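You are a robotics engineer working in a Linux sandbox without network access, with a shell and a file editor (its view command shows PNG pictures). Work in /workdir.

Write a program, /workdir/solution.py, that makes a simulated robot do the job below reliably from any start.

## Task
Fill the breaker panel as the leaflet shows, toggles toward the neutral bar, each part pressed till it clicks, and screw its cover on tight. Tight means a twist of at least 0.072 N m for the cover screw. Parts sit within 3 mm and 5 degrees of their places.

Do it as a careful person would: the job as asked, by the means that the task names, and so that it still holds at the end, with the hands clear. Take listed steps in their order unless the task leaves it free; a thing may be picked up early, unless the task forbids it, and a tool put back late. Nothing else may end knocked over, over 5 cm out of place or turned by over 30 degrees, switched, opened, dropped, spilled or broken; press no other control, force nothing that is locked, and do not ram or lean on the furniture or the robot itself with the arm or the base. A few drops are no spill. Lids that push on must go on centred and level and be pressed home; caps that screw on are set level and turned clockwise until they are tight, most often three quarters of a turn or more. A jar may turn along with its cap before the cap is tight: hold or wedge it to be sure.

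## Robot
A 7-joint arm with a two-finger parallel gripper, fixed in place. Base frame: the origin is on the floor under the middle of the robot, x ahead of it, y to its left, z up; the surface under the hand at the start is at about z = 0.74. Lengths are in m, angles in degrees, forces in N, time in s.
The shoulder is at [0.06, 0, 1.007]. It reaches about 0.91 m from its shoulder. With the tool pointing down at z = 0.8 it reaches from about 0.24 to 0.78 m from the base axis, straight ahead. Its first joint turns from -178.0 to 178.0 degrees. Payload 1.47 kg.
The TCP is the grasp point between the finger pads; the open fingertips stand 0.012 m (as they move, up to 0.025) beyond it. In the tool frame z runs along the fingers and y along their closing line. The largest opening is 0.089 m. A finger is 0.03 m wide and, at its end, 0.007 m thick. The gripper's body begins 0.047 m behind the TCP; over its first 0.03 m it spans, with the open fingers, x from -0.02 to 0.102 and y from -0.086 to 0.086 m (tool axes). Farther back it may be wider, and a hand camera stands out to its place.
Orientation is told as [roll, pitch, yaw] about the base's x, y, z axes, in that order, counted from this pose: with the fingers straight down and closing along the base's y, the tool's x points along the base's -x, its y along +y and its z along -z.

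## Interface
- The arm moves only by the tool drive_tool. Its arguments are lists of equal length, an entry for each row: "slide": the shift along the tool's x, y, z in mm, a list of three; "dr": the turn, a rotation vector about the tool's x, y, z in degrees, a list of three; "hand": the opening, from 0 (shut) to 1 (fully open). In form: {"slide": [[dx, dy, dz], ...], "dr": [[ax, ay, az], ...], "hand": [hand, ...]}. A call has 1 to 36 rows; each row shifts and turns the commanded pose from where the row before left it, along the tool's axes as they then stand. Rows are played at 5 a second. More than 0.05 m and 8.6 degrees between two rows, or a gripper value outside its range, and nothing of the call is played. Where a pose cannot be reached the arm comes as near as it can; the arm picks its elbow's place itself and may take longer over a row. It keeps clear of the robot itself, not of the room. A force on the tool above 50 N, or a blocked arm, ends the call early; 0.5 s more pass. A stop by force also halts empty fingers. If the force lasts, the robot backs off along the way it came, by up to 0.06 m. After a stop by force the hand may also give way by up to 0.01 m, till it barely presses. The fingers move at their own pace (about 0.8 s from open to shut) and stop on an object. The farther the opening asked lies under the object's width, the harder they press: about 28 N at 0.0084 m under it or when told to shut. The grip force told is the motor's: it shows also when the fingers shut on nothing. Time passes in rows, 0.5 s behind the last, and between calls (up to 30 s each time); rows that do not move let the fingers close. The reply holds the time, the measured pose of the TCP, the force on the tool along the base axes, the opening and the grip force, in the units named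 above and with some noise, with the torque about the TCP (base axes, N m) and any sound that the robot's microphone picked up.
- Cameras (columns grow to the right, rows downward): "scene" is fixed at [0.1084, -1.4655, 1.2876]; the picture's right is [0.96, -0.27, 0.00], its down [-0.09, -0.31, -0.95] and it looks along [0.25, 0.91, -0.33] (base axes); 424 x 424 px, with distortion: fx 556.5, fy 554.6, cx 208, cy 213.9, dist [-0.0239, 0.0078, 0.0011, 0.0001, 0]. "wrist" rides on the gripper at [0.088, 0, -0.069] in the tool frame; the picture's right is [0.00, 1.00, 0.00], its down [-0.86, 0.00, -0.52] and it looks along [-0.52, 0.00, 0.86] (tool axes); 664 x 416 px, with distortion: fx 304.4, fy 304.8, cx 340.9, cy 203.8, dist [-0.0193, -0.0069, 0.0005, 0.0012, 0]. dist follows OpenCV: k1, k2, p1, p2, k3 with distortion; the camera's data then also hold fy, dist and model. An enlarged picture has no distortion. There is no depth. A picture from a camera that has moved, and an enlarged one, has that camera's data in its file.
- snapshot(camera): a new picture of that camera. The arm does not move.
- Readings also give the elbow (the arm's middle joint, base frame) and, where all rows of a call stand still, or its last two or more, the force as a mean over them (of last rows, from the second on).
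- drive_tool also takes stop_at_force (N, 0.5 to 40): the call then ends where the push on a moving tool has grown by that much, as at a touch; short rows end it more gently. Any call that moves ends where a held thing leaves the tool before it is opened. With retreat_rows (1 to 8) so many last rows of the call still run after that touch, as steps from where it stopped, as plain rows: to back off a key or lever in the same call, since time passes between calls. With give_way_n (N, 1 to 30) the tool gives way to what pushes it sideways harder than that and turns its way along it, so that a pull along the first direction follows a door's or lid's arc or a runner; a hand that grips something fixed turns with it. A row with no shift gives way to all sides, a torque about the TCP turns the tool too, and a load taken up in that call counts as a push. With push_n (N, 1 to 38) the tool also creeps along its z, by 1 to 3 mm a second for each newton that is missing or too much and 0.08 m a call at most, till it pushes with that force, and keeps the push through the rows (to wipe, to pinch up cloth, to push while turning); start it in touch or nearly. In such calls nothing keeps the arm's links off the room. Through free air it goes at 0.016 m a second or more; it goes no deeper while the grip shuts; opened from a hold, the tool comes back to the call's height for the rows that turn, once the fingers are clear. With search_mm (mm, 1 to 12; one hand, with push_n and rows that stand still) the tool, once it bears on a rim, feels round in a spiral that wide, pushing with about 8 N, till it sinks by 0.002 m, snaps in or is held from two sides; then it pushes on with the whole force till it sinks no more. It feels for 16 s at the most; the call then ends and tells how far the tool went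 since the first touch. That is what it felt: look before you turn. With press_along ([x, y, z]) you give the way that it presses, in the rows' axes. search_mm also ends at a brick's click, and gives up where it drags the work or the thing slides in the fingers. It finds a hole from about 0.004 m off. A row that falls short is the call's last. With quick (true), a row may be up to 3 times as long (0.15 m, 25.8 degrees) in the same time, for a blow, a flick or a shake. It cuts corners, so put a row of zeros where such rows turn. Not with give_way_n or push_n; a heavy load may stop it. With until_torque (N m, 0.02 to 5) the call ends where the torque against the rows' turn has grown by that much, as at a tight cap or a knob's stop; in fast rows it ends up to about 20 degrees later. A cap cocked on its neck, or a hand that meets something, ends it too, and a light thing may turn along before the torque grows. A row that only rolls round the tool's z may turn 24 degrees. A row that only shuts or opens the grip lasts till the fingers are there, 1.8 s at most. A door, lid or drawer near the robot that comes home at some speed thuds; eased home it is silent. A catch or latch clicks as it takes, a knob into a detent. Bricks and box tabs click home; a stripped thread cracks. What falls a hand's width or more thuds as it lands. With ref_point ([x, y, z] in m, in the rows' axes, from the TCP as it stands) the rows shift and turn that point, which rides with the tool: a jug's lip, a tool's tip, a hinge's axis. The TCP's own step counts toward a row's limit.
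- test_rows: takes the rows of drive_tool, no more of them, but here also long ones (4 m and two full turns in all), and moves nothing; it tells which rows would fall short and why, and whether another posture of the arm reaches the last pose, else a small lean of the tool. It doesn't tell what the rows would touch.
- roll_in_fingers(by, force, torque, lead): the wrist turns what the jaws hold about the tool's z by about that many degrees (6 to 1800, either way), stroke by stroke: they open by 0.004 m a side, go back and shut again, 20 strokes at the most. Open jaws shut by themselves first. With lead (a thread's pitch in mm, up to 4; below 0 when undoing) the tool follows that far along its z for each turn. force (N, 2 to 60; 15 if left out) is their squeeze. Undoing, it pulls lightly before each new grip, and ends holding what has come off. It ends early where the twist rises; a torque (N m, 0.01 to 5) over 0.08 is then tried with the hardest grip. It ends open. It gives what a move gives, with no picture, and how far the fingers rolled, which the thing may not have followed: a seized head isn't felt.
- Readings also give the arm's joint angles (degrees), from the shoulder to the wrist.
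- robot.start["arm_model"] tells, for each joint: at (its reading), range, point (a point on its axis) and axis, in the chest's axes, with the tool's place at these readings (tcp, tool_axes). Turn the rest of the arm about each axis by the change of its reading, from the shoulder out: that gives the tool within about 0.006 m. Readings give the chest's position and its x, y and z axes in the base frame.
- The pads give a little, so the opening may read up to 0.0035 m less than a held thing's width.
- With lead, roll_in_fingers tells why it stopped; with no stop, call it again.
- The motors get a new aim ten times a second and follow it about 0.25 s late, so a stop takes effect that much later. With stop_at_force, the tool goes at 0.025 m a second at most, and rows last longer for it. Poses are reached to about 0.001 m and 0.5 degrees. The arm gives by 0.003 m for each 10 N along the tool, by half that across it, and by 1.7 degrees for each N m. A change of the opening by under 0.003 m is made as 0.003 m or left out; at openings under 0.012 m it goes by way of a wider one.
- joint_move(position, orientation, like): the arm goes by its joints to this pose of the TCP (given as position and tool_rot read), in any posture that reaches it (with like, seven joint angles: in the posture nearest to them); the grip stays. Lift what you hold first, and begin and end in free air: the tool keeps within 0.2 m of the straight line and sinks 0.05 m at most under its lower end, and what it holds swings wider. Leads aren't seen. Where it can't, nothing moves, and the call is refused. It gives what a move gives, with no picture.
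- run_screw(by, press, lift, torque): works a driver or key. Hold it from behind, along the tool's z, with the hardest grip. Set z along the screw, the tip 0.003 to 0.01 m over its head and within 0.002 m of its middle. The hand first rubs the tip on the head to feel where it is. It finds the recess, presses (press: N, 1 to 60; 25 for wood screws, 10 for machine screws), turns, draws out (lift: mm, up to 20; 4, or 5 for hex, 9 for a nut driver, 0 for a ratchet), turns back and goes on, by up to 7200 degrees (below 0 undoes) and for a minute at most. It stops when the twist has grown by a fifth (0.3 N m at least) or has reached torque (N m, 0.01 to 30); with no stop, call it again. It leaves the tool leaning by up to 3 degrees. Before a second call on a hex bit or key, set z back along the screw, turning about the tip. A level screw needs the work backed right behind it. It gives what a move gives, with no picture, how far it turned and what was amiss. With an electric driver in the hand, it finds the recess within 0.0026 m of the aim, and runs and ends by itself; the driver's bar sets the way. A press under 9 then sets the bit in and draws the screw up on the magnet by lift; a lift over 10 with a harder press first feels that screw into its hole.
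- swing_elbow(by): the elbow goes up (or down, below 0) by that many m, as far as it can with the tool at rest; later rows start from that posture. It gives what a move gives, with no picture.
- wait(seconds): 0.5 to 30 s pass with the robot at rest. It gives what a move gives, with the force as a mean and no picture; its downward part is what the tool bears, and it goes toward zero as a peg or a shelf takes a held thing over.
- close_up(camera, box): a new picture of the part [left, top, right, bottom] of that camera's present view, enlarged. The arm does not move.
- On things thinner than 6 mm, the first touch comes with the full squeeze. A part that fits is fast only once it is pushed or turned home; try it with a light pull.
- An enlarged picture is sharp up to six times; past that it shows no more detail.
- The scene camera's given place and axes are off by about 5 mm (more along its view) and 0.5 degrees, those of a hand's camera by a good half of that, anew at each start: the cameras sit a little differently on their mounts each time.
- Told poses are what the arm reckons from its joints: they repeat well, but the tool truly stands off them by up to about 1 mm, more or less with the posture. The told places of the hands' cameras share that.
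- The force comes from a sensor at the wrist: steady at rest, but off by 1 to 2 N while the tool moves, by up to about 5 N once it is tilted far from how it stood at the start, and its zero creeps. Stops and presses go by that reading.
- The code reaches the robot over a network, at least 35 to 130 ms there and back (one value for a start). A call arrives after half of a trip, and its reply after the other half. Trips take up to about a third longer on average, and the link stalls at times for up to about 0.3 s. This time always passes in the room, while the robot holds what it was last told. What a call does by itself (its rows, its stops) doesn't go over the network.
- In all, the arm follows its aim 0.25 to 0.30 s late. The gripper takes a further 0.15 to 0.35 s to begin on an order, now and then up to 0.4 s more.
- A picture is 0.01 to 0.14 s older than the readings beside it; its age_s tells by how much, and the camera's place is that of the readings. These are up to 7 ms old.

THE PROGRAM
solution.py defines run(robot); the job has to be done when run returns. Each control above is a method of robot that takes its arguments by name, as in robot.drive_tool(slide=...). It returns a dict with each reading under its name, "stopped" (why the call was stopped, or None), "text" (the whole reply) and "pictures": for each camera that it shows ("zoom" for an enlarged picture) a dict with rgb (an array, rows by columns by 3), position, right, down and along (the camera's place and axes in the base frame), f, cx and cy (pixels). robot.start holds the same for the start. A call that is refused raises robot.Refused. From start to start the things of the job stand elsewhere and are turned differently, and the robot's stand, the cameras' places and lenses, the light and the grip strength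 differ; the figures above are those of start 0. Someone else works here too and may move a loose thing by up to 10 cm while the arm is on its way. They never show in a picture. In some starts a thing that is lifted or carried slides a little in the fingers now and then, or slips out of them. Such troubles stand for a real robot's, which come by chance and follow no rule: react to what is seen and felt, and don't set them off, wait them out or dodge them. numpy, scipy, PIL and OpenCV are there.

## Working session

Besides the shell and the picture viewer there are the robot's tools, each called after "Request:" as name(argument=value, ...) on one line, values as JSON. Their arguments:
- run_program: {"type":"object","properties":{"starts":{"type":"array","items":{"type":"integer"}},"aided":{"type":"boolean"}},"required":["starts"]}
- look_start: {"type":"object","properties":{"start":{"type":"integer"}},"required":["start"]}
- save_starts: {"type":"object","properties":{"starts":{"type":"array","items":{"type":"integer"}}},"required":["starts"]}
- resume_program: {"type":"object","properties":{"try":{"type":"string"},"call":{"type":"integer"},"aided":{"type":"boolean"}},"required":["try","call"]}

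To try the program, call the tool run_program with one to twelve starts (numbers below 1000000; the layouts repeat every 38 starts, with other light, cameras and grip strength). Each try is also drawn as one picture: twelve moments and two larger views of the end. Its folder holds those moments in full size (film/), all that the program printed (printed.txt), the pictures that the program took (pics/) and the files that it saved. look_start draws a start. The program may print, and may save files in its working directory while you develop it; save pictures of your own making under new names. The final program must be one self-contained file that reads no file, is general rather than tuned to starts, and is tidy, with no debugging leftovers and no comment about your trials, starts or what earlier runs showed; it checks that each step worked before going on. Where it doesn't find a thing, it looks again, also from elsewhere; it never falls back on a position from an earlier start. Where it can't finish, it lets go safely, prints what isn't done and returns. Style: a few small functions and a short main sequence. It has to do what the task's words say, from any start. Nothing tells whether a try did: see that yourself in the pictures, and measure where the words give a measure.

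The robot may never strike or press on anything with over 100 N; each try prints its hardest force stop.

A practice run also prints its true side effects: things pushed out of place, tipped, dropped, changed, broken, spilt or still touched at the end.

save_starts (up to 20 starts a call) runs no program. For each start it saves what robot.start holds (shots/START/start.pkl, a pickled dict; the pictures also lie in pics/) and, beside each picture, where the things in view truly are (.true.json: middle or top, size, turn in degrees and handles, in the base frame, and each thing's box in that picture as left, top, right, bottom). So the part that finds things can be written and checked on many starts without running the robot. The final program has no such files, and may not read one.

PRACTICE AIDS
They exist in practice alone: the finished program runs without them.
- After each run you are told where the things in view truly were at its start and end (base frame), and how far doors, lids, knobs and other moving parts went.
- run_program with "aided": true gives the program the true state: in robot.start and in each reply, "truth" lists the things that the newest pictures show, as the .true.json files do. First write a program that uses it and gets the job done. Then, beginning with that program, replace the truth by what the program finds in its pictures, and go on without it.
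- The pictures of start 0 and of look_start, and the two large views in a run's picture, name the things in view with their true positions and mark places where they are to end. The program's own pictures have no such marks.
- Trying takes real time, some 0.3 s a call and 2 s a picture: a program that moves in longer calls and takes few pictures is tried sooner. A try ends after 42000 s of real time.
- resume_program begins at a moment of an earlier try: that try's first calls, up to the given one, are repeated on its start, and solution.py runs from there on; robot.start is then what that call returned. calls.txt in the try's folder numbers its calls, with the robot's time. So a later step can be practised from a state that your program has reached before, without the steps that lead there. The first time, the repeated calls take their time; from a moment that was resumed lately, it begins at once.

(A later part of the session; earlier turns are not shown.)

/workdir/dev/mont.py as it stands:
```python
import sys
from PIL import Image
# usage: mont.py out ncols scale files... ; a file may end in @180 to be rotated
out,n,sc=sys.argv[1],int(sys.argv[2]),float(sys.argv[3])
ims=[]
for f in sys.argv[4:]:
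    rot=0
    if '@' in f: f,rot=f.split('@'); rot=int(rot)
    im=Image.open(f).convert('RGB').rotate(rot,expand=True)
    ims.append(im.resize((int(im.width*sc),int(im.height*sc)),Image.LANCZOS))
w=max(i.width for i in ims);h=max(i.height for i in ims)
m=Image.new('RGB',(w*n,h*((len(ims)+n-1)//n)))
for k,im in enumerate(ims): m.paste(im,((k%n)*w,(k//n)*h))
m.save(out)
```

Request:
run_program(starts=[20,21,22,23,24,25,26,27,92,95])

```text
start 20: the program ran to its end; ended at 1826 s after 920 calls; force stops 0; side effects: none; picture: runs/051_start20/film.png
truly, at the start (base frame, m): panel cover middle [0.393, 0.215, 0.75], turned -17.0 degrees; fifteen amp breaker middle [0.377, -0.598, 0.752], turned -59.0 degrees; twenty amp breaker middle [0.338, -0.462, 0.752], turned -132.0 degrees; thirty amp breaker middle [0.292, -0.164, 0.752], turned 156.0 degrees; blank filler middle [0.587, -0.607, 0.752], turned 128.0 degrees; twenty amp breaker middle [0.363, -0.357, 0.752], turned -96.0 degrees; fifteen amp breaker middle [0.302, -0.284, 0.752], turned 19.0 degrees; twenty amp breaker middle [0.607, -0.246, 0.752], turned 113.0 degrees; neutral bar middle [0.67, 0.147, 0.746], turned -49.0 degrees; cover screw middle [0.41, -0.199, 0.747], turned -118.0 degrees; cover screw middle [0.576, -0.414, 0.744], turned -55.0 degrees
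truly, at the end (base frame, m): panel cover middle [0.461, -0.13, 0.802], turned -90.0 degrees; fifteen amp breaker middle [0.485, -0.181, 0.782], turned -90.0 degrees; twenty amp breaker middle [0.485, -0.155, 0.782], turned -90.0 degrees; thirty amp breaker middle [0.485, -0.105, 0.782], turned -90.0 degrees; blank filler middle [0.485, -0.13, 0.777], turned 90.0 degrees; twenty amp breaker middle [0.485, -0.079, 0.782], turned -90.0 degrees; fifteen amp breaker middle [0.485, -0.054, 0.782], turned -90.0 degrees; twenty amp breaker middle [0.485, -0.206, 0.782], turned -90.0 degrees; cover screw middle [0.485, -0.239, 0.79], turned -108.0 degrees; cover screw middle [0.485, -0.021, 0.79], turned 102.0 degrees; cross screwdriver middle [0.633, -0.441, 0.755], turned -95.0 degrees; breaker panel leaflet middle [0.783, -0.128, 0.873], turned -92.0 degrees
The panel is filled and closed.

start 21: the program ran to its end; ended at 1947 s after 985 calls; force stops 0; side effects: none; picture: runs/051_start21/film.png
truly, at the start (base frame, m): panel cover middle [0.023, 0.659, 0.75], turned 113.0 degrees; fifteen amp breaker middle [0.239, 0.335, 0.752], turned 161.0 degrees; twenty amp breaker middle [0.52, 0.247, 0.752], turned -31.0 degrees; thirty amp breaker middle [0.548, 0.004, 0.752], turned -39.0 degrees; blank filler middle [0.423, 0.214, 0.752], turned -173.0 degrees; twenty amp breaker middle [0.691, 0.08, 0.752], turned -47.0 degrees; fifteen amp breaker middle [0.501, 0.392, 0.776], turned -27.0 degrees; twenty amp breaker middle [0.472, 0.106, 0.752], turned 155.0 degrees; neutral bar middle [0.307, 0.625, 0.746], turned 44.0 degrees; cover screw middle [0.353, 0.244, 0.743], turned -63.0 degrees; cover screw middle [0.466, 0.304, 0.744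], turned 147.0 degrees; cross screwdriver middle [0.648, 0.306, 0.755], turned -50.0 degrees
truly, at the end (base frame, m): panel cover middle [0.347, 0.446, 0.802], turned -45.0 degrees; fifteen amp breaker middle [0.4, 0.427, 0.782], turned -45.0 degrees; twenty amp breaker middle [0.382, 0.445, 0.782], turned -45.0 degrees; thirty amp breaker middle [0.346, 0.481, 0.782], turned -45.0 degrees; blank filler middle [0.364, 0.463, 0.777], turned -45.0 degrees; twenty amp breaker middle [0.418, 0.409, 0.782], turned -45.0 degrees; fifteen amp breaker middle [0.31, 0.517, 0.782], turned -45.0 degrees; twenty amp breaker middle [0.328, 0.499, 0.782], turned -45.0 degrees; cover screw middle [0.287, 0.54, 0.79], turned 132.0 degrees; cover screw middle [0.441, 0.386, 0.79], turned -48.0 degrees; cross screwdriver middle [0.648, 0.306, 0.755], turned -50.0 degrees; breaker panel leaflet middle [0.531, 0.7, 0.873], turned -42.0 degrees
Trouble: the red part is not where it was.
Trouble: the screw does not go into its hole.
The panel is filled and closed.

start 22: the program ran to its end; ended at 1122 s after 338 calls; force stops 0; side effects: none; picture: runs/051_start22/film.png
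truly, at the start (base frame, m): panel cover middle [0.526, 0.485, 0.75], turned -112.0 degrees; fifteen amp breaker middle [0.533, -0.188, 0.752], turned 92.0 degrees; twenty amp breaker middle [0.492, -0.381, 0.752], turned 139.0 degrees; thirty amp breaker middle [0.439, 0.083, 0.752], turned 6.0 degrees; blank filler middle [0.731, -0.382, 0.752], turned 115.0 degrees; twenty amp breaker middle [0.438, -0.184, 0.752], turned 143.0 degrees; fifteen amp breaker middle [0.457, -0.071, 0.752], turned -169.0 degrees; twenty amp breaker middle [0.624, -0.12, 0.752], turned 134.0 degrees; neutral bar middle [0.709, 0.416, 0.746], turned -74.0 degrees; cover screw middle [0.452, -0.307, 0.744], turned -176.0 degrees; cover screw middle [0.588, -0.031, 0.744], turned 44.0 degrees
truly, at the end (base frame, m): panel cover middle [0.526, 0.485, 0.75], turned -112.0 degrees; fifteen amp breaker middle [0.533, -0.188, 0.752], turned 92.0 degrees; twenty amp breaker middle [0.492, -0.381, 0.752], turned 139.0 degrees; thirty amp breaker middle [0.439, 0.083, 0.752], turned 6.0 degrees; blank filler middle [0.731, -0.382, 0.752], turned 115.0 degrees; twenty amp breaker middle [0.438, -0.184, 0.752], turned 143.0 degrees; fifteen amp breaker middle [0.457, -0.071, 0.752], turned -169.0 degrees; twenty amp breaker middle [0.624, -0.12, 0.752], turned 134.0 degrees; neutral bar middle [0.711, 0.421, 0.746], turned -70.0 degrees; cover screw middle [0.452, -0.307, 0.744], turned -176.0 degrees; breaker panel leaflet middle [0.894, 0.224, 0.873], turned -80.0 degrees
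Trouble: the bar part could not be gripped where it lay.
Trouble: the bar part could not be gripped where it lay.
Trouble: the bar part could not be gripped where it lay.
Trouble: the bar part could not be gripped where it lay.
Trouble: the bar part could not be gripped where it lay.
Trouble: the bar part could not be gripped where it lay.
Trouble: the bar part could not be gripped where it lay.
Trouble: the bar part could not be gripped where it lay.
Trouble: the bar part could not be gripped where it lay.
Trouble: the bar part could not be gripped where it lay.
Trouble: the bar part could not be gripped where it lay.
Trouble: the bar part could not be gripped where it lay.
Trouble: the bar part could not be gripped where it lay.
Trouble: the bar part could not be gripped where it lay.
Not done: the neutral bar; part 1 of the row; part 2 of the row; part 3 of the row; part 4 of the row; part 5 of the row; part 6 of the row; part 7 of the row; the cover; setting the left screw; setting the right screw; tightening the left screw; tightening the right screw

start 23: the program ran to its end; ended at 1944 s after 947 calls; force stops 0; side effects: none; picture: runs/051_start23/film.png
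truly, at the start (base frame, m): panel cover middle [0.129, 0.577, 0.75], turned -129.0 degrees; fifteen amp breaker middle [0.415, 0.181, 0.752], turned -127.0 degrees; twenty amp breaker middle [0.566, 0.212, 0.752], turned -119.0 degrees; thirty amp breaker middle [0.567, 0.034, 0.752], turned 171.0 degrees; blank filler middle [0.317, 0.263, 0.752], turned -177.0 degrees; twenty amp breaker middle [0.761, 0.07, 0.752], turned -118.0 degrees; fifteen amp breaker middle [0.57, 0.434, 0.752], turned 119.0 degrees; twenty amp breaker middle [0.524, 0.152, 0.752], turned -127.0 degrees; neutral bar middle [0.273, 0.74, 0.746], turned 131.0 degrees; cover screw middle [0.521, 0.32, 0.743], turned -47.0 degrees; cover screw middle [0.585, -0.067, 0.743], turned 178.0 degrees
truly, at the end (base frame, m): panel cover middle [0.382, 0.41, 0.802], turned -45.0 degrees; fifteen amp breaker middle [0.346, 0.482, 0.782], turned -45.0 degrees; twenty amp breaker middle [0.418, 0.41, 0.782], turned -45.0 degrees; thirty amp breaker middle [0.382, 0.446, 0.782], turned -45.0 degrees; blank filler middle [0.4, 0.428, 0.777], turned 135.0 degrees; twenty amp breaker middle [0.453, 0.374, 0.782], turned -45.0 degrees; fifteen amp breaker middle [0.436, 0.392, 0.782], turned -45.0 degrees; twenty amp breaker middle [0.364, 0.464, 0.782], turned -45.0 degrees; cover screw middle [0.477, 0.351, 0.79], turned -66.0 degrees; cover screw middle [0.323, 0.505, 0.79], turned 161.0 degrees; cross screwdriver middle [0.719, 0.316, 0.755], turned -33.0 degrees; breaker panel leaflet middle [0.633, 0.629, 0.873], turned -43.0 degrees
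Trouble: the bar part could not be gripped where it lay.
Trouble: the screw part could not be gripped where it lay.
The panel is filled and closed.

start 24: the program ran to its end; ended at 2037 s after 966 calls; force stops 0; side effects: none; picture: runs/051_start24/film.png
truly, at the start (base frame, m): panel cover middle [0.448, 0.329, 0.75], turned 162.0 degrees; fifteen amp breaker middle [0.657, -0.064, 0.752], turned -165.0 degrees; twenty amp breaker middle [0.354, -0.078, 0.752], turned -133.0 degrees; thirty amp breaker middle [0.59, -0.219, 0.752], turned -126.0 degrees; blank filler middle [0.53, -0.459, 0.752], turned 9.0 degrees; twenty amp breaker middle [0.422, -0.188, 0.752], turned -94.0 degrees; fifteen amp breaker middle [0.419, -0.483, 0.752], turned -28.0 degrees; twenty amp breaker middle [0.665, 0.104, 0.752], turned -169.0 degrees; neutral bar middle [0.631, 0.237, 0.746], turned 85.0 degrees; cover screw middle [0.434, -0.264, 0.744], turned -147.0 degrees; cover screw middle [0.341, -0.34, 0.743], turned -115.0 degrees; cross screwdriver middle [0.631, -0.229, 0.755], turned -103.0 degrees
truly, at the end (base frame, m): panel cover middle [0.509, 0.021, 0.802], turned -90.0 degrees; fifteen amp breaker middle [0.535, -0.031, 0.782], turned -90.0 degrees; twenty amp breaker middle [0.535, 0.071, 0.782], turned -90.0 degrees; thirty amp breaker middle [0.535, 0.045, 0.782], turned -90.0 degrees; blank filler middle [0.535, 0.02, 0.777], turned -90.0 degrees; twenty amp breaker middle [0.535, -0.005, 0.782], turned -90.0 degrees; fifteen amp breaker middle [0.535, 0.096, 0.782], turned -90.0 degrees; twenty amp breaker middle [0.535, -0.056, 0.782], turned -90.0 degrees; cover screw middle [0.535, -0.089, 0.79], turned -88.0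 degrees; cover screw middle [0.535, 0.129, 0.79], turned 66.0 degrees; cross screwdriver middle [0.631, -0.229, 0.755], turned -103.0 degrees; breaker panel leaflet middle [0.828, -0.015, 0.873], turned -89.0 degrees
Trouble: the green part could not be gripped where it lay.
Trouble: something is in the way to the blue part.
The panel is filled and closed.

start 25: the program ran to its end; ended at 1896 s after 903 calls; force stops 0; side effects: none; picture: runs/051_start25/film.png
truly, at the start (base frame, m): panel cover middle [0.416, 0.224, 0.75], turned 13.0 degrees; fifteen amp breaker middle [0.668, -0.299, 0.752], turned -11.0 degrees; twenty amp breaker middle [0.669, -0.183, 0.752], turned -138.0 degrees; thirty amp breaker middle [0.366, -0.014, 0.776], turned -37.0 degrees; blank filler middle [0.485, -0.313, 0.752], turned 153.0 degrees; twenty amp breaker middle [0.414, -0.6, 0.752], turned -119.0 degrees; fifteen amp breaker middle [0.381, -0.439, 0.752], turned 34.0 degrees; twenty amp breaker middle [0.343, -0.256, 0.752], turned 65.0 degrees; neutral bar middle [0.66, 0.085, 0.746], turned -37.0 degrees; cover screw middle [0.678, -0.393, 0.744], turned -149.0 degrees; cover screw middle [0.659, -0.521, 0.744], turned 148.0 degrees
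truly, at the end (base frame, m): panel cover middle [0.511, -0.08, 0.802], turned -90.0 degrees; fifteen amp breaker middle [0.535, -0.131, 0.782], turned -90.0 degrees; twenty amp breaker middle [0.535, -0.105, 0.782], turned -90.0 degrees; thirty amp breaker middle [0.535, -0.055, 0.782], turned -90.0 degrees; blank filler middle [0.535, -0.08, 0.777], turned 90.0 degrees; twenty amp breaker middle [0.535, -0.156, 0.782], turned -90.0 degrees; fifteen amp breaker middle [0.535, -0.004, 0.782], turned -90.0 degrees; twenty amp breaker middle [0.535, -0.029, 0.782], turned -90.0 degrees; cover screw middle [0.535, 0.029, 0.79], turned 66.0 degrees; cover screw middle [0.535, -0.189, 0.79], turned -131.0 degrees; cross screwdriver middle [0.61, -0.37, 0.755], turned -90.0 degrees; breaker panel leaflet middle [0.842, -0.112, 0.873], turned -92.0 degrees
Trouble: the red part is not where it was.
Trouble: the screw part could not be gripped where it lay.
The panel is filled and closed.

start 26: the program ran to its end; ended at 1758 s after 775 calls; force stops 0; side effects: panel slot4 on the floor; picture: runs/051_start26/film.png
truly, at the start (base frame, m): panel cover middle [0.467, 0.36, 0.75], turned 113.0 degrees; fifteen amp breaker middle [0.433, -0.414, 0.752], turned 125.0 degrees; twenty amp breaker middle [0.527, -0.25, 0.752], turned 124.0 degrees; thirty amp breaker middle [0.318, -0.346, 0.752], turned 18.0 degrees; blank filler middle [0.426, -0.335, 0.752], turned -78.0 degrees; twenty amp breaker middle [0.31, -0.127, 0.752], turned 18.0 degrees; fifteen amp breaker middle [0.376, 0.059, 0.752], turned 149.0 degrees; twenty amp breaker middle [0.664, -0.137, 0.752], turned -41.0 degrees; neutral bar middle [0.644, 0.142, 0.746], turned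 145.0 degrees; cover screw middle [0.373, -0.204, 0.743], turned 179.0 degrees; cover screw middle [0.348, -0.428, 0.743], turned 99.0 degrees; cross screwdriver middle [0.642, -0.348, 0.755], turned -96.0 degrees
truly, at the end (base frame, m): panel cover middle [0.467, 0.36, 0.75], turned 113.0 degrees; fifteen amp breaker middle [0.535, -0.081, 0.782], turned -90.0 degrees; twenty amp breaker middle [0.535, 0.021, 0.782], turned -90.0 degrees; thirty amp breaker middle [0.535, -0.005, 0.782], turned -90.0 degrees; blank filler middle [0.535, -0.03, 0.777], turned 90.0 degrees; fifteen amp breaker middle [0.535, 0.046, 0.782], turned -90.0 degrees; twenty amp breaker middle [0.535, -0.055, 0.782], turned -90.0 degrees; neutral bar middle [0.457, -0.03, 0.768], turned -90.0 degrees; cover screw middle [0.373, -0.204, 0.743], turned 179.0 degrees; cover screw middle [0.348, -0.428, 0.743], turned 99.0 degrees; breaker panel leaflet middle [0.847, -0.024, 0.873], turned -92.0 degrees; cross screwdriver middle [0.642, -0.348, 0.755], turned -96.0 degrees
Trouble: something is in the way to the red part.
Trouble: the red part has slipped out.
Trouble: the white part has slipped out.
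Trouble: no red part is in sight.
Trouble: no red part is in sight.
Trouble: no red part is in sight.
Trouble: no red part is in sight.
Trouble: no red part is in sight.
Trouble: no red part is in sight.
Trouble: no red part is in sight.
Trouble: no red part is in sight.
Trouble: no red part is in sight.
Trouble: no red part is in sight.
Trouble: no red part is in sight.
Trouble: no red part is in sight.
Trouble: no red part is in sight.
Trouble: no red part is in sight.
Not done: part 7 of the row; the cover; setting the left screw; setting the right screw; tightening the left screw; tightening the right screw

start 27: the program ran to its end; ended at 2082 s after 964 calls; force stops 0; side effects: none; picture: runs/051_start27/film.png
truly, at the start (base frame, m): panel cover middle [0.236, 0.594, 0.75], turned -82.0 degrees; fifteen amp breaker middle [0.559, 0.127, 0.752], turned -17.0 degrees; twenty amp breaker middle [0.53, 0.011, 0.752], turned 165.0 degrees; thirty amp breaker middle [0.419, 0.105, 0.752], turned -85.0 degrees; blank filler middle [0.801, -0.014, 0.752], turned 121.0 degrees; twenty amp breaker middle [0.583, 0.269, 0.776], turned 139.0 degrees; fifteen amp breaker middle [0.674, 0.097, 0.752], turned 35.0 degrees; twenty amp breaker middle [0.298, 0.264, 0.752], turned -16.0 degrees; neutral bar middle [0.493, 0.503, 0.746], turned 135.0 degrees; cover screw middle [0.782, 0.096, 0.743], turned -139.0 degrees; cover screw middle [0.727, -0.064, 0.744], turned -26.0 degrees; cross screwdriver middle [0.725, 0.262, 0.755], turned -32.0 degrees; breaker panel leaflet middle [0.743, 0.501, 0.873], turned -38.0 degrees
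truly, at the end (base frame, m): panel cover middle [0.452, 0.339, 0.802], turned -45.0 degrees; fifteen amp breaker middle [0.416, 0.411, 0.782], turned -45.0 degrees; twenty amp breaker middle [0.524, 0.303, 0.782], turned -45.0 degrees; thirty amp breaker middle [0.452, 0.375, 0.782], turned -45.0 degrees; blank filler middle [0.47, 0.357, 0.777], turned 135.0 degrees; twenty amp breaker middle [0.434, 0.393, 0.782], turned -45.0 degrees; fifteen amp breaker middle [0.506, 0.321, 0.782], turned -45.0 degrees; twenty amp breaker middle [0.488, 0.339, 0.782], turned -45.0 degrees; cover screw middle [0.393, 0.434, 0.79], turned 142.0 degrees; cover screw middle [0.547, 0.28, 0.79], turned -66.0 degrees; cross screwdriver middle [0.725, 0.262, 0.755], turned -32.0 degrees; breaker panel leaflet middle [0.743, 0.501, 0.873], turned -38.0 degrees
Trouble: the bar part has slipped out.
Trouble: the green part is not where it was.
Trouble: the red part has slipped out.
The panel is filled and closed.

start 92: the program ran to its end; ended at 1962 s after 978 calls; force stops 0; side effects: none; picture: runs/051_start92/film.png
truly, at the start (base frame, m): panel cover middle [0.128, 0.582, 0.75], turned -114.0 degrees; fifteen amp breaker middle [0.567, 0.041, 0.752], turned -56.0 degrees; twenty amp breaker middle [0.72, -0.006, 0.752], turned 15.0 degrees; thirty amp breaker middle [0.613, 0.179, 0.752], turned -68.0 degrees; blank filler middle [0.576, 0.397, 0.752], turned -134.0 degrees; twenty amp breaker middle [0.622, -0.096, 0.752], turned -34.0 degrees; fifteen amp breaker middle [0.366, 0.172, 0.752], turned -135.0 degrees; twenty amp breaker middle [0.452, 0.083, 0.752], turned -70.0 degrees; neutral bar middle [0.274, 0.715, 0.746], turned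 137.0 degrees; cover screw middle [0.526, 0.141, 0.743], turned -99.0 degrees; cover screw middle [0.655, 0.049, 0.743], turned -157.0 degrees; cross screwdriver middle [0.711, 0.238, 0.755], turned -38.0 degrees
truly, at the end (base frame, m): panel cover middle [0.418, 0.374, 0.802], turned -45.0 degrees; fifteen amp breaker middle [0.471, 0.356, 0.782], turned -45.0 degrees; twenty amp breaker middle [0.489, 0.338, 0.782], turned -45.0 degrees; thirty amp breaker middle [0.417, 0.41, 0.782], turned -45.0 degrees; blank filler middle [0.435, 0.392, 0.777], turned 135.0 degrees; twenty amp breaker middle [0.453, 0.374, 0.782], turned -45.0 degrees; fifteen amp breaker middle [0.381, 0.446, 0.782], turned -45.0 degrees; twenty amp breaker middle [0.399, 0.428, 0.782], turned 135.0 degrees; cover screw middle [0.358, 0.469, 0.79], turned 161.0 degrees; cover screw middle [0.512, 0.315, 0.79], turned -39.0 degrees; cross screwdriver middle [0.711, 0.238, 0.755], turned -38.0 degrees; breaker panel leaflet middle [0.566, 0.651, 0.873], turned -53.0 degrees
Trouble: the red part has slipped out.
Trouble: the white part has slipped out.
Trouble: something is in the way to the white part.
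The panel is filled and closed.

start 95: the program ran to its end; ended at 1934 s after 934 calls; force stops 0; side effects: none; picture: runs/051_start95/film.png
truly, at the start (base frame, m): panel cover middle [0.436, 0.362, 0.75], turned -55.0 degrees; fifteen amp breaker middle [0.295, -0.089, 0.752], turned 14.0 degrees; twenty amp breaker middle [0.339, -0.379, 0.752], turned 97.0 degrees; thirty amp breaker middle [0.614, -0.117, 0.752], turned -6.0 degrees; blank filler middle [0.324, -0.252, 0.752], turned 165.0 degrees; twenty amp breaker middle [0.502, -0.293, 0.752], turned -143.0 degrees; fifteen amp breaker middle [0.441, -0.172, 0.752], turned 69.0 degrees; twenty amp breaker middle [0.291, 0.029, 0.752], turned 142.0 degrees; neutral bar middle [0.626, 0.286, 0.746], turned 76.0 degrees; cover screw middle [0.416, -0.262, 0.744], turned -7.0 degrees; cover screw middle [0.436, -0.42, 0.744], turned -129.0 degrees
truly, at the end (base frame, m): panel cover middle [0.46, 0.02, 0.802], turned -90.0 degrees; fifteen amp breaker middle [0.485, 0.096, 0.782], turned -90.0 degrees; twenty amp breaker middle [0.485, -0.005, 0.782], turned -90.0 degrees; thirty amp breaker middle [0.485, 0.045, 0.782], turned -90.0 degrees; blank filler middle [0.485, 0.02, 0.777], turned 90.0 degrees; twenty amp breaker middle [0.485, -0.056, 0.782], turned -90.0 degrees; fifteen amp breaker middle [0.485, -0.031, 0.782], turned -90.0 degrees; twenty amp breaker middle [0.485, 0.071, 0.782], turned -90.0 degrees; cover screw middle [0.485, -0.089, 0.79], turned -116.0 degrees; cover screw middle [0.485, 0.129, 0.79], turned 99.0 degrees; cross screwdriver middle [0.625, -0.287, 0.755], turned -90.0 degrees; breaker panel leaflet middle [0.794, -0.06, 0.873],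 turned -89.0 degrees
Trouble: the green part has slipped out.
The panel is filled and closed.
```

```bash
cd /workdir; ls runs/051_start92 | grep -v '^v0'; ls runs/051_start92/film | head -30; grep -n -E "STEP|TROUBLE|locate|next_move|check_load" runs/051_start92/log.txt | sed -n 1,60p | cut -c1-170
```

```text
calls.txt
film
film.png
log.txt
pics
printed.txt
solution.py
views.pkl
00_0s.png
01_71s.png
02_131s.png
03_213s.png
04_302s.png
05_483s.png
06_670s.png
07_975s.png
08_1140s.png
09_1404s.png
10_1646s.png
11_1962s.png
1:[0 0] STEP begin
20:[31 46.0] STEP clear_box
29:[44 88.8] STEP fit_bar
40:[52 104.8] locate bar [274.3, 716.6, 746.0] up [-1.0, 0.0, 0.0] 
41:[52 104.8] next_move bar [274.0, 717.0, 746.0] w 16 play 12.0 flaw 8.0 slant 30.0 -> 60.0 [310.0, 580.0, 790.0] cpu 1.17
50:[61 148.3] fit check_load bar q 0.91 [0.7, 0.1, 0.8, 0.0, -3.4, 0.0]
55:[65 157.9] next_move bar [310.0, 580.0, 790.0] w 12 play 12.0 flaw 12.0 slant 45.0 -> 45.0 [310.0, 580.0, 750.0] cpu 0.1
64:[74 176.7] fit check_load bar q 0.8 [0.1, -0.1, 0.3, -0.0, -0.9, 0.0]
69:[78 185.6] next_move bar [310.0, 580.0, 750.0] w 12 play 12.0 flaw 0.0 slant 0.0 cpu 0.01
77:[86 200.9] fit check_load bar q 0.87 [-0.3, 0.3, -0.2, -0.0, 0.2, 0.0]
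80:[88 202.8] fit check_load bar q 0.85 [0.1, 0.1, 0.0, 0.0, -0.3, 0.0]
92:[97 213.2] STEP fit_breaker blue 76.2
94:[99 215.0] locate blue [365.5, 172.4, 752.2] up [0.0, -1.0, 0.0] 
95:[99 215.0] next_move blue [366.0, 172.0, 752.0] w 72 play 12.0 flaw 12.5 slant 15.0 -> 75.0 [310.0, 240.0, 775.0] cpu 2.48
106:[110 247.5] fit check_load blue q 0.85 [-0.1, 0.1, 0.1, 0.0, -0.2, -0.0]
111:[114 258.0] next_move blue [310.0, 240.0, 775.0] w 38 play 12.0 flaw 0.0 slant 0.0 cpu 0.01
121:[124 283.7] fit check_load blue q 0.89 [0.2, 0.2, -0.1, 0.0, -0.3, 0.0]
124:[126 286.7] fit check_load blue q 0.79 [0.1, -0.0, -0.2, 0.0, -0.1, 0.0]
131:[131 291.7] fit check_load blue q 0.79 [-0.1, 0.0, 0.1, -0.0, 0.1, -0.0]
138:[136 296.3] fit check_load blue q 0.8 [-0.0, -0.0, -0.0, 0.0, 0.0, -0.0]
150:[145 306.5] STEP fit_breaker red 50.8
152:[147 308.4] locate red [451.8, 82.3, 752.2] up [0.0, -1.0, 0.0] 
153:[147 308.4] next_move red [452.0, 82.0, 752.0] w 72 play 12.0 flaw 3.5 slant 45.0 -> 45.0 [450.0, 100.0, 775.0] cpu 0.1
162:[156 329.8] fit check_load red q 0.86 [2.5, 0.2, 1.8, -0.0, -2.9, 0.0]
167:[160 338.7] next_move red [450.0, 100.0, 775.0] w 38 play 12.0 flaw 0.0 slant 0.0 cpu 0.02
175:[168 354.3] press_home TROUBLE the red part has slipped out
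191:[191 395.1] locate red [444.4, 84.1, 775.4] up [0.0, 0.0, 1.0] 
192:[191 395.1] next_move red [444.0, 84.0, 775.0] w 38 play 12.0 flaw 0.0 slant 0.0 cpu 0.01
200:[199 410.2] fit check_load red q 0.87 [0.1, 0.3, 0.2, 0.0, -0.2, -0.0]
203:[201 415.1] fit check_load red q 0.73 [0.2, -0.0, -0.3, 0.0, -0.3, -0.0]
210:[206 419.8] fit check_load red q 0.69 [-0.0, -0.0, 0.0, 0.0, 0.1, -0.0]
217:[211 424.6] fit check_load red q 0.71 [0.1, -0.0, 3.0, 0.0, 0.6, 0.0]
230:[221 435.8] STEP fit_breaker green 25.4
232:[223 437.9] locate green [612.7, 179.2, 752.2] up [0.0, -1.0, 0.0] 
233:[223 437.9] next_move green [613.0, 179.0, 752.0] w 72 play 12.0 flaw 3.5 slant 45.0 -> 45.0 [570.0, 220.0, 775.0] cpu 0.08
241:[231 455.2] fit check_load green q 0.78 [1.4, -0.2, -0.7, -0.0, -1.2, 0.0]
246:[235 464.2] next_move green [570.0, 220.0, 775.0] w 38 play 12.0 flaw 0.0 slant 0.0 cpu 0.01
255:[244 482.6] fit check_load green q 0.91 [0.4, 0.2, 0.2, -0.0, 0.2, 0.0]
258:[246 486.5] fit check_load green q 0.75 [0.1, -0.0, -0.1, -0.0, -0.0, 0.0]
266:[252 492.0] fit check_load green q 0.79 [0.0, -0.0, -0.0, 0.0, -0.0, 0.0]
273:[257 496.7] fit check_load green q 0.77 [0.0, 0.0, -0.1, -0.0, -0.2, 0.0]
285:[266 506.9] STEP fit_breaker white 0.0
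287:[268 508.3] locate white [576.1, 397.3, 752.2] up [0.0, 1.0, 0.0] 
288:[268 508.3] next_move white [576.0, 397.0, 752.0] w 72 play 12.0 flaw 0.0 slant 0.0 -> 0.0 [570.0, 220.0, 752.0] cpu 2.21
295:[275 525.5] put TROUBLE the white part has slipped out
311:[298 558.7] locate white [597.5, 393.3, 752.2] up [0.0, 1.0, 0.0] 
312:[298 558.7] next_move white [597.0, 393.0, 752.0] w 72 play 12.0 flaw 12.5 slant 15.0 -> 75.0 [570.0, 220.0, 770.0] cpu 0.13
317:[302 568.4] take TROUBLE something is in the way to the white part
333:[325 600.5] locate white [653.7, 356.3, 752.2] up [0.0, -1.0, 0.0] 
334:[325 600.5] next_move white [654.0, 356.0, 752.0] w 72 play 12.0 flaw 3.5 slant 30.0 -> 60.0 [570.0, 220.0, 770.0] cpu 0.09
343:[334 621.6] fit check_load white q 0.76 [-0.2, 0.2, 0.6, -0.0, 0.1, 0.0]
348:[338 630.3] next_move white [570.0, 220.0, 770.0] w 38 play 12.0 flaw 0.0 slant 0.0 cpu 0.01
357:[347 649.6] fit check_load white q 0.78 [0.4, 0.5, 0.7, 0.0, 2.7, 0.0]
360:[349 653.5] fit check_load white q 0.71 [0.1, -0.3, -0.9, -0.0, -3.1, 0.0]
369:[355 661.1] STEP fit_breaker red -25.4
371:[357 663.7] locate red [622.6, -95.8, 752.2] up [0.0, -1.0, 0.0] 
372:[357 663.7] next_move red [623.0, -96.0, 752.0] w 72 play 12.0 flaw 3.5 slant 45.0 -> 45.0 [630.0, 180.0, 775.0] cpu 0.08
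382:[367 687.7] fit check_load red q 0.76 [-0.0, 0.3, 0.6, 0.0, 0.1, 0.0]
387:[371 697.1] next_move red [630.0, 180.0, 775.0] w 38 play 12.0 flaw 0.0 slant 0.0 cpu 0.01
397:[381 724.2] fit check_load red q 0.89 [0.7, 0.1, 0.8, -0.0, 1.4, 0.0]
```

```bash
cd /workdir; sed -n 1,330p src/c_vision.py
```

```text
# ---------------------------------------------------------------- pictures

def ramp(values, none, full):
    return np.clip((values - none) / (full - none), 0, 1)


def blurred(image, spread):
    return cv2.GaussianBlur(image, (0, 0), spread)


def without_lines(image, length):
    """What stands out over the rows and columns of an image that run on for that length."""
    opened = [cv2.morphologyEx(image, cv2.MORPH_OPEN, np.ones(size, np.uint8)) for size in ((1, length), (length, 1))]
    return image - np.maximum(*opened)


def told_pose(picture):
    return frame(np.multiply(picture["position"], 1000), picture["down"], picture["along"])


class View:
    """A picture of the wrist camera; fix corrects the camera's told place."""

    def __init__(self, picture, fix, hand):
        self.told, self.fix, self.hand = told_pose(picture), fix, hand
        self.f, self.centre = picture["f"], np.array([picture["cx"], picture["cy"]])
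        self.rgb = np.ascontiguousarray(picture["rgb"])
        self.size = np.array(self.rgb.shape[1::-1])

    def smooth(self):
        return blurred(np.float32(self.rgb), 0.9)

    def light(self):
        return blurred((np.float32(self.rgb) / 255) ** 2, 0.9)

    @property
    def pose(self):
        return self.told @ self.fix

    @property
    def eye(self):
        return self.pose[:3, 3]

    def pixels(self, points):
        p = at(inv(self.pose), points)
        return p[..., :2] / np.maximum(p[..., 2:], 1) * self.f + self.centre

    def ground(self, pixels, z):
        """Where the rays through the pixels meet the level z."""
        flat = (np.asarray(pixels, float) - self.centre) / self.f
        rays = np.concatenate([flat, np.ones_like(flat[..., :1])], -1) @ self.pose[:3, :3].T
        return self.eye + rays * (z - self.eye[2]) / np.minimum(rays[..., 2:], -1e-3)

    def scale(self, points):
        """Pixels to a millimetre there."""
        return self.f / at(inv(self.pose), points)[..., 2]

    def cover(self, things, margin=0, above=0):
        """Mask of the pixels that the things take up, without their parts that end under a level."""
        mask = np.zeros(self.rgb.shape[:2], np.uint8)
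        for thing in things:
            for solid in thing.shape.solids:
                points = at(thing.pose, solid.points)
                points = points[at(inv(self.pose), points)[:, 2] > 12]
                if len(points) and points[:, 2].max() > above:
                    hull = cv2.convexHull(self.pixels(points).round().astype(np.int32))
                    cv2.fillConvexPoly(mask, hull, 1)
                    if margin:
                        cv2.polylines(mask, [hull], True, 1, 1 + int(2 * margin * self.scale(points).min()))
        return mask > 0

    def free(self):
        """Mask of the pixels that the fingers leave free."""
        return ~self.cover([self.hand], 1.5)

    def tones(self):
        """For each colour a picture of how surely a pixel has it, judged against the table's wood."""
        red, green, blue = np.log(self.smooth + 12).transpose(2, 0, 1)
        wood = (np.abs(red - green - 0.2) < 0.12) & (np.abs(green - blue - 0.35) < 0.16)
        wood_red, wood_yellow = (np.median(c[wood]) if wood.mean() > 0.1 else usual
                                 for c, usual in ((red - green, 0.18), (green - blue, 0.3)))
        redder, yellower = red - green - wood_red, green - blue - wood_yellow
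        light = green - np.percentile(green[self.free], 85)
        tones = {"red": ramp(redder, 0.15, 0.3) * ramp(yellower - 0.4 * redder, -0.05, -0.15),
                 "blue": ramp(yellower, -0.45, -0.6),
                 "green": ramp(redder, -0.35, -0.5) * ramp(yellower, -0.3, -0.15)}
        plain = np.clip(1 - sum(tones.values()), 0, 1)
        grey = ramp(yellower, -0.1, -0.17) * plain
        tones["dark"] = np.maximum(grey * ramp(light, -0.4, -0.6), plain * ramp(light, -1.1, -1.4))
        tones["white"] = grey * ramp(light, -0.7, -0.45)
        tones["wood"] = np.clip(1 - sum(tones.values()), 0, 1)
        return {name: tone * self.free for name, tone in tones.items()}

    def sample(self, image, pixels):
        grid = np.asarray(pixels, np.float32)
        flat = grid.reshape(len(grid), -1, 2)
        values = cv2.remap(np.asarray(image, np.float32), flat, None, cv2.INTER_LINEAR)
        return values.reshape(grid.shape[:-1] + np.shape(image)[2:])

    def sees(self, points, things=()):
        if not len(points):
            return np.zeros(0, bool)
        seen = self.sample(self.free, self.pixels(points)) > 0.99
        return seen & ~hidden(points.reshape(-1, 3), self.eye, things).reshape(seen.shape)


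def edge_pieces(view, thing, others):
    """The visible pieces of a thing's outline, in its own frame."""
    lines = thing.shape.outline(at(inv(thing.pose), view.eye))
    middles, halves, _ = pieces(lines, 7)
    seen = view.sees(at(thing.pose, middles), [thing, *others])
    return middles[seen], halves[seen]


def edges_near(view, middles, halves, span):
    """The edge within span of each piece: its pixel, the direction across it, and its strength up to 1."""
    pixels = view.pixels(middles)
    along = view.pixels(middles + halves) - pixels
    across = along[:, ::-1] * [1, -1] / (np.linalg.norm(along, axis=1, keepdims=True) + 1e-9)
    scale = view.scale(middles.mean(0))
    stride = max(0.5, scale / 8)
    count = int(np.ceil(span * scale / stride))
    offsets = np.arange(-count - 3, count + 4) * stride
    grid = (pixels[:, None, None] + along[:, None, None] * np.linspace(-0.8, 0.8, 7)[:, None]
            + across[:, None, None] * offsets[:, None, None])
    colours = view.sample(view.light, grid).mean(2)
    step = np.linalg.norm(colours[:, 4:] - colours[:, :-4], axis=2)
    low, peak, high = step[:, :-2], step[:, 1:-1], step[:, 2:]
    contrast = (peak >= np.maximum(low, high)) * peak / (colours[:, 3:-3].mean(2) + 0.02)
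    places = offsets[3:-3] + stride * np.clip((high - low) / (4 * peak - 2 * low - 2 * high + 1e-9), -0.5, 0.5)
    best = np.arange(len(pixels)), (np.sqrt(contrast) * np.exp(-0.5 * (places / offsets[-2]) ** 2)).argmax(1)
    return pixels + across * places[best][:, None], across, ramp(contrast[best], 0, 0.45)


def edge_quality(views, thing, others=(), span=0.8):
    """The share of a thing's visible outline that the pictures bear out."""
    shares = []
    for view in views:
        middles, halves = edge_pieces(view, thing, others)
        if len(middles) >= 6:
            shares += list(edges_near(view, at(thing.pose, middles), halves @ thing.pose[:3, :3].T, span)[2])
    return np.mean(shares) if shares else 0.0


def fit(thing, views, slack, others=(), spans=(4, 2, 1), axes=np.eye(4)):
    """Moves a thing till its outline lies on the pictures' edges, and tells how well it does.

    slack tells how far it may shift along and turn about the axes.
    """
    slack, first = np.array(slack, float), thing.moved(np.eye(4))
    loose, x = np.nonzero(slack)[0], np.zeros(6)

    def apply(values):
        x[loose] = values
        thing.pose = first.nudged(x, axes).pose

    def misfit(values):
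        apply(values)
        parts = [((view.pixels(at(thing.pose, middles)) - found) * across).sum(1) * weight
                 for view, middles, found, across, weight in matches]
        return np.concatenate(parts + [values / slack[loose]])

    for span in spans:
        matches = []
        for view in views:
            middles, halves = edge_pieces(view, thing, others)
            if len(middles) >= 6:
                found, across, strength = edges_near(view, at(thing.pose, middles), halves @ thing.pose[:3, :3].T, span)
                matches.append((view, middles, found, across, strength / view.scale(thing.middle) / (0.3 * span)))
        apply(least_squares(misfit, x[loose], loss="cauchy", x_scale=slack[loose], max_nfev=15).x)
    return edge_quality(views, thing, others)


def refit(thing, views, slack, others=(), axes=np.eye(4)):
    """Like fit, from several first guesses; the farther it moves the thing, the better that has to fit."""
    best, most = thing, -1.0
    for steps in itertools.product(*[(0, -1, 1) if extent > 2 else (0,) for extent in slack]):
        guess = thing.nudged(np.multiply(steps, slack), axes)
        fit(guess, views, slack, others, (2, 1, 0.6), axes)
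        score = edge_quality(views, guess, others, 0.5) - 0.006 * np.hypot(*gap(guess.pose, thing.pose))
        if score > most:
            best, most = guess, score
    thing.pose = best.pose
    return edge_quality(views, thing, others)


ON_TABLE = (10, 10, 0, 0, 0, 10)


def likeness_at(view, thing, maps, zoom, reach):
    """Slides a drawing of the thing over the maps; gives the best likeness and the shift in pixels."""
    eye = at(inv(thing.pose), view.eye)
    pad = int(np.clip(1.5 * thing.shape.radius * view.scale(thing.middle) * zoom, 8, 80)) + 4
    corner = (view.pixels(thing.middle) * zoom).round().astype(int) - pad
    drawing = np.zeros((2 * pad + 1, 2 * pad + 1, 2), np.float32)
    for solid in sorted(thing.shape.solids, key=lambda s: -np.linalg.norm(s.corners.mean(0) - eye)):
        outline = (view.pixels(at(thing.pose, solid.corners)) * zoom - corner) * 16
        cv2.fillConvexPoly(drawing, cv2.convexHull(outline.astype(np.int32)), (not solid.dark, solid.dark), shift=4)
    halo = cv2.dilate(drawing.max(2), np.ones((7, 7)))[..., None]
    side = 2 * (pad + reach) + 1
    window = cv2.warpAffine(maps, np.c_[np.eye(2), reach - corner], (side, side))
    scores = (cv2.matchTemplate(window, drawing, cv2.TM_CCORR)
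              - cv2.matchTemplate(np.maximum(window, 0), halo - drawing, cv2.TM_CCORR) * 0.6)
    _, best, _, where = cv2.minMaxLoc(scores / (drawing.sum() + 1))
    return best, (np.array(where) - reach) / zoom


def match(view, guess, mask, reach, headings):
    """Turns a guess by each of the headings and slides it; gives the thing that fits best, and its likeness."""
    zoom = min(1.0, 28 / guess.shape.radius / view.scale(guess.middle))
    maps = (1.4 * np.dstack([view.tones[KINDS[guess.kind].colour], view.tones["dark"]]) - 0.4) * mask[..., None]
    maps = cv2.warpAffine(blurred(maps, 0.4 / zoom), np.eye(2, 3) * zoom,
                          (view.size * zoom).astype(int))
    guesses = [guess.turned(angle) for angle in headings]
    for keep, step in ((4, 4), (2, 2), (1, 0)):
        found = []
        for thing in guesses:
            likeness, offset = likeness_at(view, thing, maps, zoom, int(reach * view.scale(guess.middle) * zoom) + 2)
            middle = view.ground(view.pixels(thing.middle) + offset, thing.middle[2])
            found.append((thing.moved(shift(*middle - thing.middle)), likeness))
        found, reach = sorted(found, key=lambda pair: -pair[1])[:keep], reach / 3
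        guesses = [thing.turned(side * step) for thing, _ in found for side in (-1, 0, 1)]
    return found[0]


def blobs(view, mask, least):
    """Patches of the mask of at least so many square millimetres: their areas and places on the table."""
    _, _, stats, middles = cv2.connectedComponentsWithStats(mask.astype(np.uint8))
    for area, middle in zip(stats[1:, cv2.CC_STAT_AREA], middles[1:]):
        place = view.ground(middle, TABLE + 12)
        if area >= least * view.scale(place) ** 2:
            yield area / view.scale(place) ** 2, place - 12 * UP


def spot(views, kind, others, table, near=None, least=1.6):
    """The best thing of a kind that the views show on the table among the others, or None."""
    shape, colour, rests = KINDS[kind]
    masks = [view.free & view.cover([table]) & ~view.cover(others, 2) for view in views]
    seeds = [(area, place, view, mask) for view, mask in zip(views, masks)
             for area, place in blobs(view, (view.tones[colour] > 0.5) & mask, shape.radius ** 2 / 10)]
    seeds.sort(key=lambda seed: -seed[0] if near is None else np.linalg.norm(seed[1] - near) - seed[0] / 30)
    best, most = None, least
    for _, place, view, mask in seeds[:6]:
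        for rest in rests:
            thing, likeness = match(view, resting(kind, rest, place), mask, 0.7 * shape.radius, range(0, 360, 12))
            if likeness > 0.2:
                quality = fit(thing, views, ON_TABLE, others, spans=(5, 3, 1.5))
                if likeness + 2 * quality > most:
                    best, most = thing, likeness + 2 * quality
        if most > 2.2:
            break
    return best


def ripple(view, bar):
    """How plainly the view shows the row of studs where the bar has it."""
    ys = np.arange(-48, 48, 0.5)
    points = at(bar.pose, [[[x, y, z] for y in ys] for x in (-2, 0, 2) for z in (9, 10.5)])
    greys = view.sample(np.log(view.smooth + 30), view.pixels(points))
    waves = [np.abs(np.exp(2j * np.pi * ys / pitch) @ greys) / len(ys) for pitch in (12, 6)]
    return np.linalg.norm(waves, axis=(0, 2)).mean()


def rolled_by_studs(view, bar, others):
    """Of the ways that a bar can lie along its line, the one that the view bears out."""
    line = frame([0, 0, 0], bar.pose[:3, 1], UP)
    options = [resting("bar", line @ rest, [*bar.middle[:2], TABLE]) for rest in KINDS["bar"].rests]
    for option in options:
        fit(option, [view], (4, 4, 0, 0, 0, 2), others)
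    return options[np.argmax([ripple(view, option) for option in options[:3]] + [0.06])]


def leaflet_in(view, panel):
    """The leaflet that stands behind the panel."""
    guess = Thing("leaflet", LEAFLET, panel.pose @ shift(180, 20))
    leaflet, _ = match(view, guess, view.free & ~view.cover([panel]), 90, range(-12, 13, 4))
    return leaflet if fit(leaflet, [view], ON_TABLE, [panel], spans=(12, 6, 3, 1.5)) > 0.6 else None


def table_in(views, panel):
    """The part of the table top that was seen, as the room over it."""
    chart = Chart(panel.pose, (-450, 400), (-750, 750), 4.0)
    wood = chart.draw(views, lambda view: view.tones["wood"])[0] > 0.5
    corners = chart.points[ndimage.binary_opening(wood, np.ones((16, 16)))]
    corners = corners[ConvexHull(corners[:, :2]).vertices]
    return Thing("table", Shape([Solid(np.vstack([corners, corners + 30 * UP]))]), np.eye(4))


def inset(table, points):
    """How far each point lies inside the table's edge."""
    sides = table.shape.planes[np.abs(table.shape.planes[:, 2]) < 0.5]
    return -(points @ sides[:, :3].T + sides[:, 3]).max(1)


def clutter_in(views, panel, known, table):
    """Whatever else lies on the table, as rows of blocks that are about as high as they are wide."""
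    def busy(view):
        grey = np.log(view.smooth[..., 1] + 40)
        return (np.abs(grey - blurred(grey, 2)) > 0.028) & ~view.cover(known, 8)

    chart = Chart(shift(z=8) @ panel.pose, (-450, 400), (-750, 750), 1.5)
    mask = chart.draw(views, busy)[0] > 0.5
    mask[mask] = inset(table, chart.points[mask]) > 10
    patches, count = ndimage.label(ndimage.binary_closing(mask, np.ones((7, 7))))
    for number in range(1, count + 1):
        points = chart.points[patches == number]
        along = np.linalg.svd(points - points.mean(0), full_matrices=False)[2][0]
        pose = frame([*points.mean(0)[:2], TABLE], along, UP)
        x, y, _ = at(inv(pose), points).T
        if np.ptp(y) > 40 and np.ptp(x) > 14:
            slices = [np.abs(y - middle) < 11 for middle in np.arange(y.min() + 10, y.max() + 10, 20)]
            yield Thing("clutter", Shape([cuboid((x[s].min() - 1, x[s].max() + 1), (y[s].min() - 1, y[s].max() + 1),
                                                 (0, np.clip(np.ptp(x[s]), 18, 32))) for s in slices]), pose)


def specks(chart, views, others, margin, above=0):
    """How much each cell of a chart stands out from the lines and areas around it."""
    total, count = np.zeros(chart.points.shape[:2]), np.zeros(chart.points.shape[:2])
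    lines = [np.ones(size, np.uint8) for size in ((1, int(10 / chart.cell) * 2 + 1), (int(10 / chart.cell) * 2 + 1, 1))]
    for view in views:
        pixels = view.pixels(chart.points)
        image = view.sample(np.log(view.smooth[..., 2] + 30), pixels)
        opened = np.maximum(*[cv2.morphologyEx(image, cv2.MORPH_OPEN, line) for line in lines])
        closed = np.minimum(*[cv2.morphologyEx(image, cv2.MORPH_CLOSE, line) for line in lines])
```

```bash
cd /workdir; python3 dev/mont.py /tmp/a.png 2 0.9 runs/051_start92/v0191.png runs/051_start92/v0199.png runs/051_start92/v0124.png runs/051_start92/v0381.png; ls runs/051_start92/v019* runs/051_start92/v020*; cat dev/lib.py | cut -c1-260
```

```text
runs/051_start92/v0191.png
runs/051_start92/v0194.png
runs/051_start92/v0199.png
runs/051_start92/v0201.png
runs/051_start92/v0206.png
import pickle,time,glob,json,sys,os
exec(''.join(open(f).read() for f in sorted(glob.glob('/workdir/src/*.py'))))
def mk(d,fix,w=89):
    T=d['told']; return View(dict(position=T[:3,3]/1000,down=T[:3,1],along=T[:3,2],f=d['f'],cx=d['centre'][0],cy=d['centre'][1],rgb=d['rgb']),fix,hand_at(d['hand'],d.get('w',w)))
def draw(v,things,scale=1):
    im=cv2.resize(v.rgb.astype(np.uint8)[:,:,::-1],None,fx=scale,fy=scale,interpolation=cv2.INTER_CUBIC)
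    for t in things:
        m,h=edge_pieces(v,t,[])
        for a,b in zip(v.pixels(at(t.pose,m-h)),v.pixels(at(t.pose,m+h))):
            cv2.line(im,tuple((((a+.5)*scale-.5)*16).round().astype(int)),tuple((((b+.5)*scale-.5)*16).round().astype(int)),(0,255,0) if t.kind!='other' else (255,0,255),1,cv2.LINE_AA,4)
    return im
def sheet(ims,n,out='/tmp/a.png',s=1):
    ims=[cv2.resize(i,None,fx=s,fy=s,interpolation=cv2.INTER_AREA) for i in ims]
    h=max(i.shape[0] for i in ims);w=max(i.shape[1] for i in ims)
    M=np.zeros((h*((len(ims)+n-1)//n),w*n,3),np.uint8)
    for k,i in enumerate(ims): M[k//n*h:k//n*h+i.shape[0],k%n*w:k%n*w+i.shape[1]]=i
    cv2.imwrite(out,M)
def survey(s):
    f=sorted(glob.glob(f'/workdir/runs/*_start{s}/survey.pkl'))[-1]; d=pickle.load(open(f,'rb'))
    fix=np.eye(4); cal=[mk(x,fix) for x in d['cal']]; sv=[mk(x,fix,0) for x in d['survey']]
    p=Thing('panel',PANEL,pickle.load(open('/workdir/dev/panels.pkl','rb'))[s]); p.pose[2,3]=740; calibrate(p,cal+([sv[2]] if len(cal)<6 else [])); survey.leaflet=mk(d['leaflet'],fix) if 'leaflet' in d else None
    return p,cal,sv

def truth(s):
    out={}
    for c in ('scene','wrist'):
        for t in json.load(open(f'/workdir/shots/{s}/pics/000_{c}.true.json'))['things']: out[tuple(t['centre'])]=t
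    return list(out.values())
def dims(make,p0,cases,spans=(1.5,1,.6,.6),free=(1,1,0,0,0,1)):
    """cases: list of (view, pose, others); make(params)->(lines, occluding shape or None). Fits params and a small pose change per case."""
    p=np.array(p0,float); n=len(p); fr=np.nonzero(free)[0]; X=np.zeros((len(cases),6))
    for span in spans:
        lines,occ=make(p); lines=np.array(lines,float); mid,half,idx=pieces(lines,7); frac=np.linalg.norm(mid-lines[idx,0],axis=1)/np.linalg.norm(lines[idx,1]-lines[idx,0],axis=1); M=[]
        for k,(v,pose,others) in enumerate(cases):
            P=pose@motion(X[k]); ok=v.sees(at(P,mid),others+([Thing('x',occ,P)] if occ else []))
            if ok.sum()<6: continue
            f,ac,w=edges_near(v,at(P,mid[ok]),half[ok]@P[:3,:3].T,span); M.append((k,ok,f,ac,w/v.scale(P[:3,3])/(.3*span)))
        def res(x):
            L=np.array(make(x[:n],True)[0] if make.__code__.co_argcount>1 else make(x[:n])[0],float); m=L[idx,0]+(L[idx,1]-L[idx,0])*frac[:,None]; X[:,fr]=x[n:].reshape(len(cases),-1)
            return np.concatenate([((cases[k][0].pixels(at(cases[k][1]@motion(X[k]),m[ok]))-f)*ac).sum(1)*w for k,ok,f,ac,w in M]+[(x[:n]-p0)/3,x[n:]/2])
        x=least_squares(res,np.r_[p,X[:,fr].ravel()],loss='cauchy',max_nfev=12).x; res(x); p=x[:n]
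    return p,X
def thaw(ts): return [Thing(k,Shape([Solid(x) for x in c]) if c else PANEL if k=='panel' else ROW if k=='row' else KINDS[k].shape,P) for k,P,c in ts]
def views_of(run,who='',lo=0,hi=10**9):
    out=[]
    for f in sorted(glob.glob(f'/workdir/runs/{run}/views.pkl')):
        for d in pickle.load(open(f,'rb')):
            if who in d['who'] and lo<=d['n']<=hi:
                d['rgb']=cv2.imread(os.path.dirname(f)+f"/v{d['n']:04d}.png")[:,:,::-1]; v=mk(d,d['fix']); v.d=d; v.tag=f"{f.split('/')[-2]}:{d['n']}"; out.append(v)
    return out
def label(im,t): cv2.putText(im,t,(4,16),0,.55,(0,255,255),1,cv2.LINE_AA); return im
```

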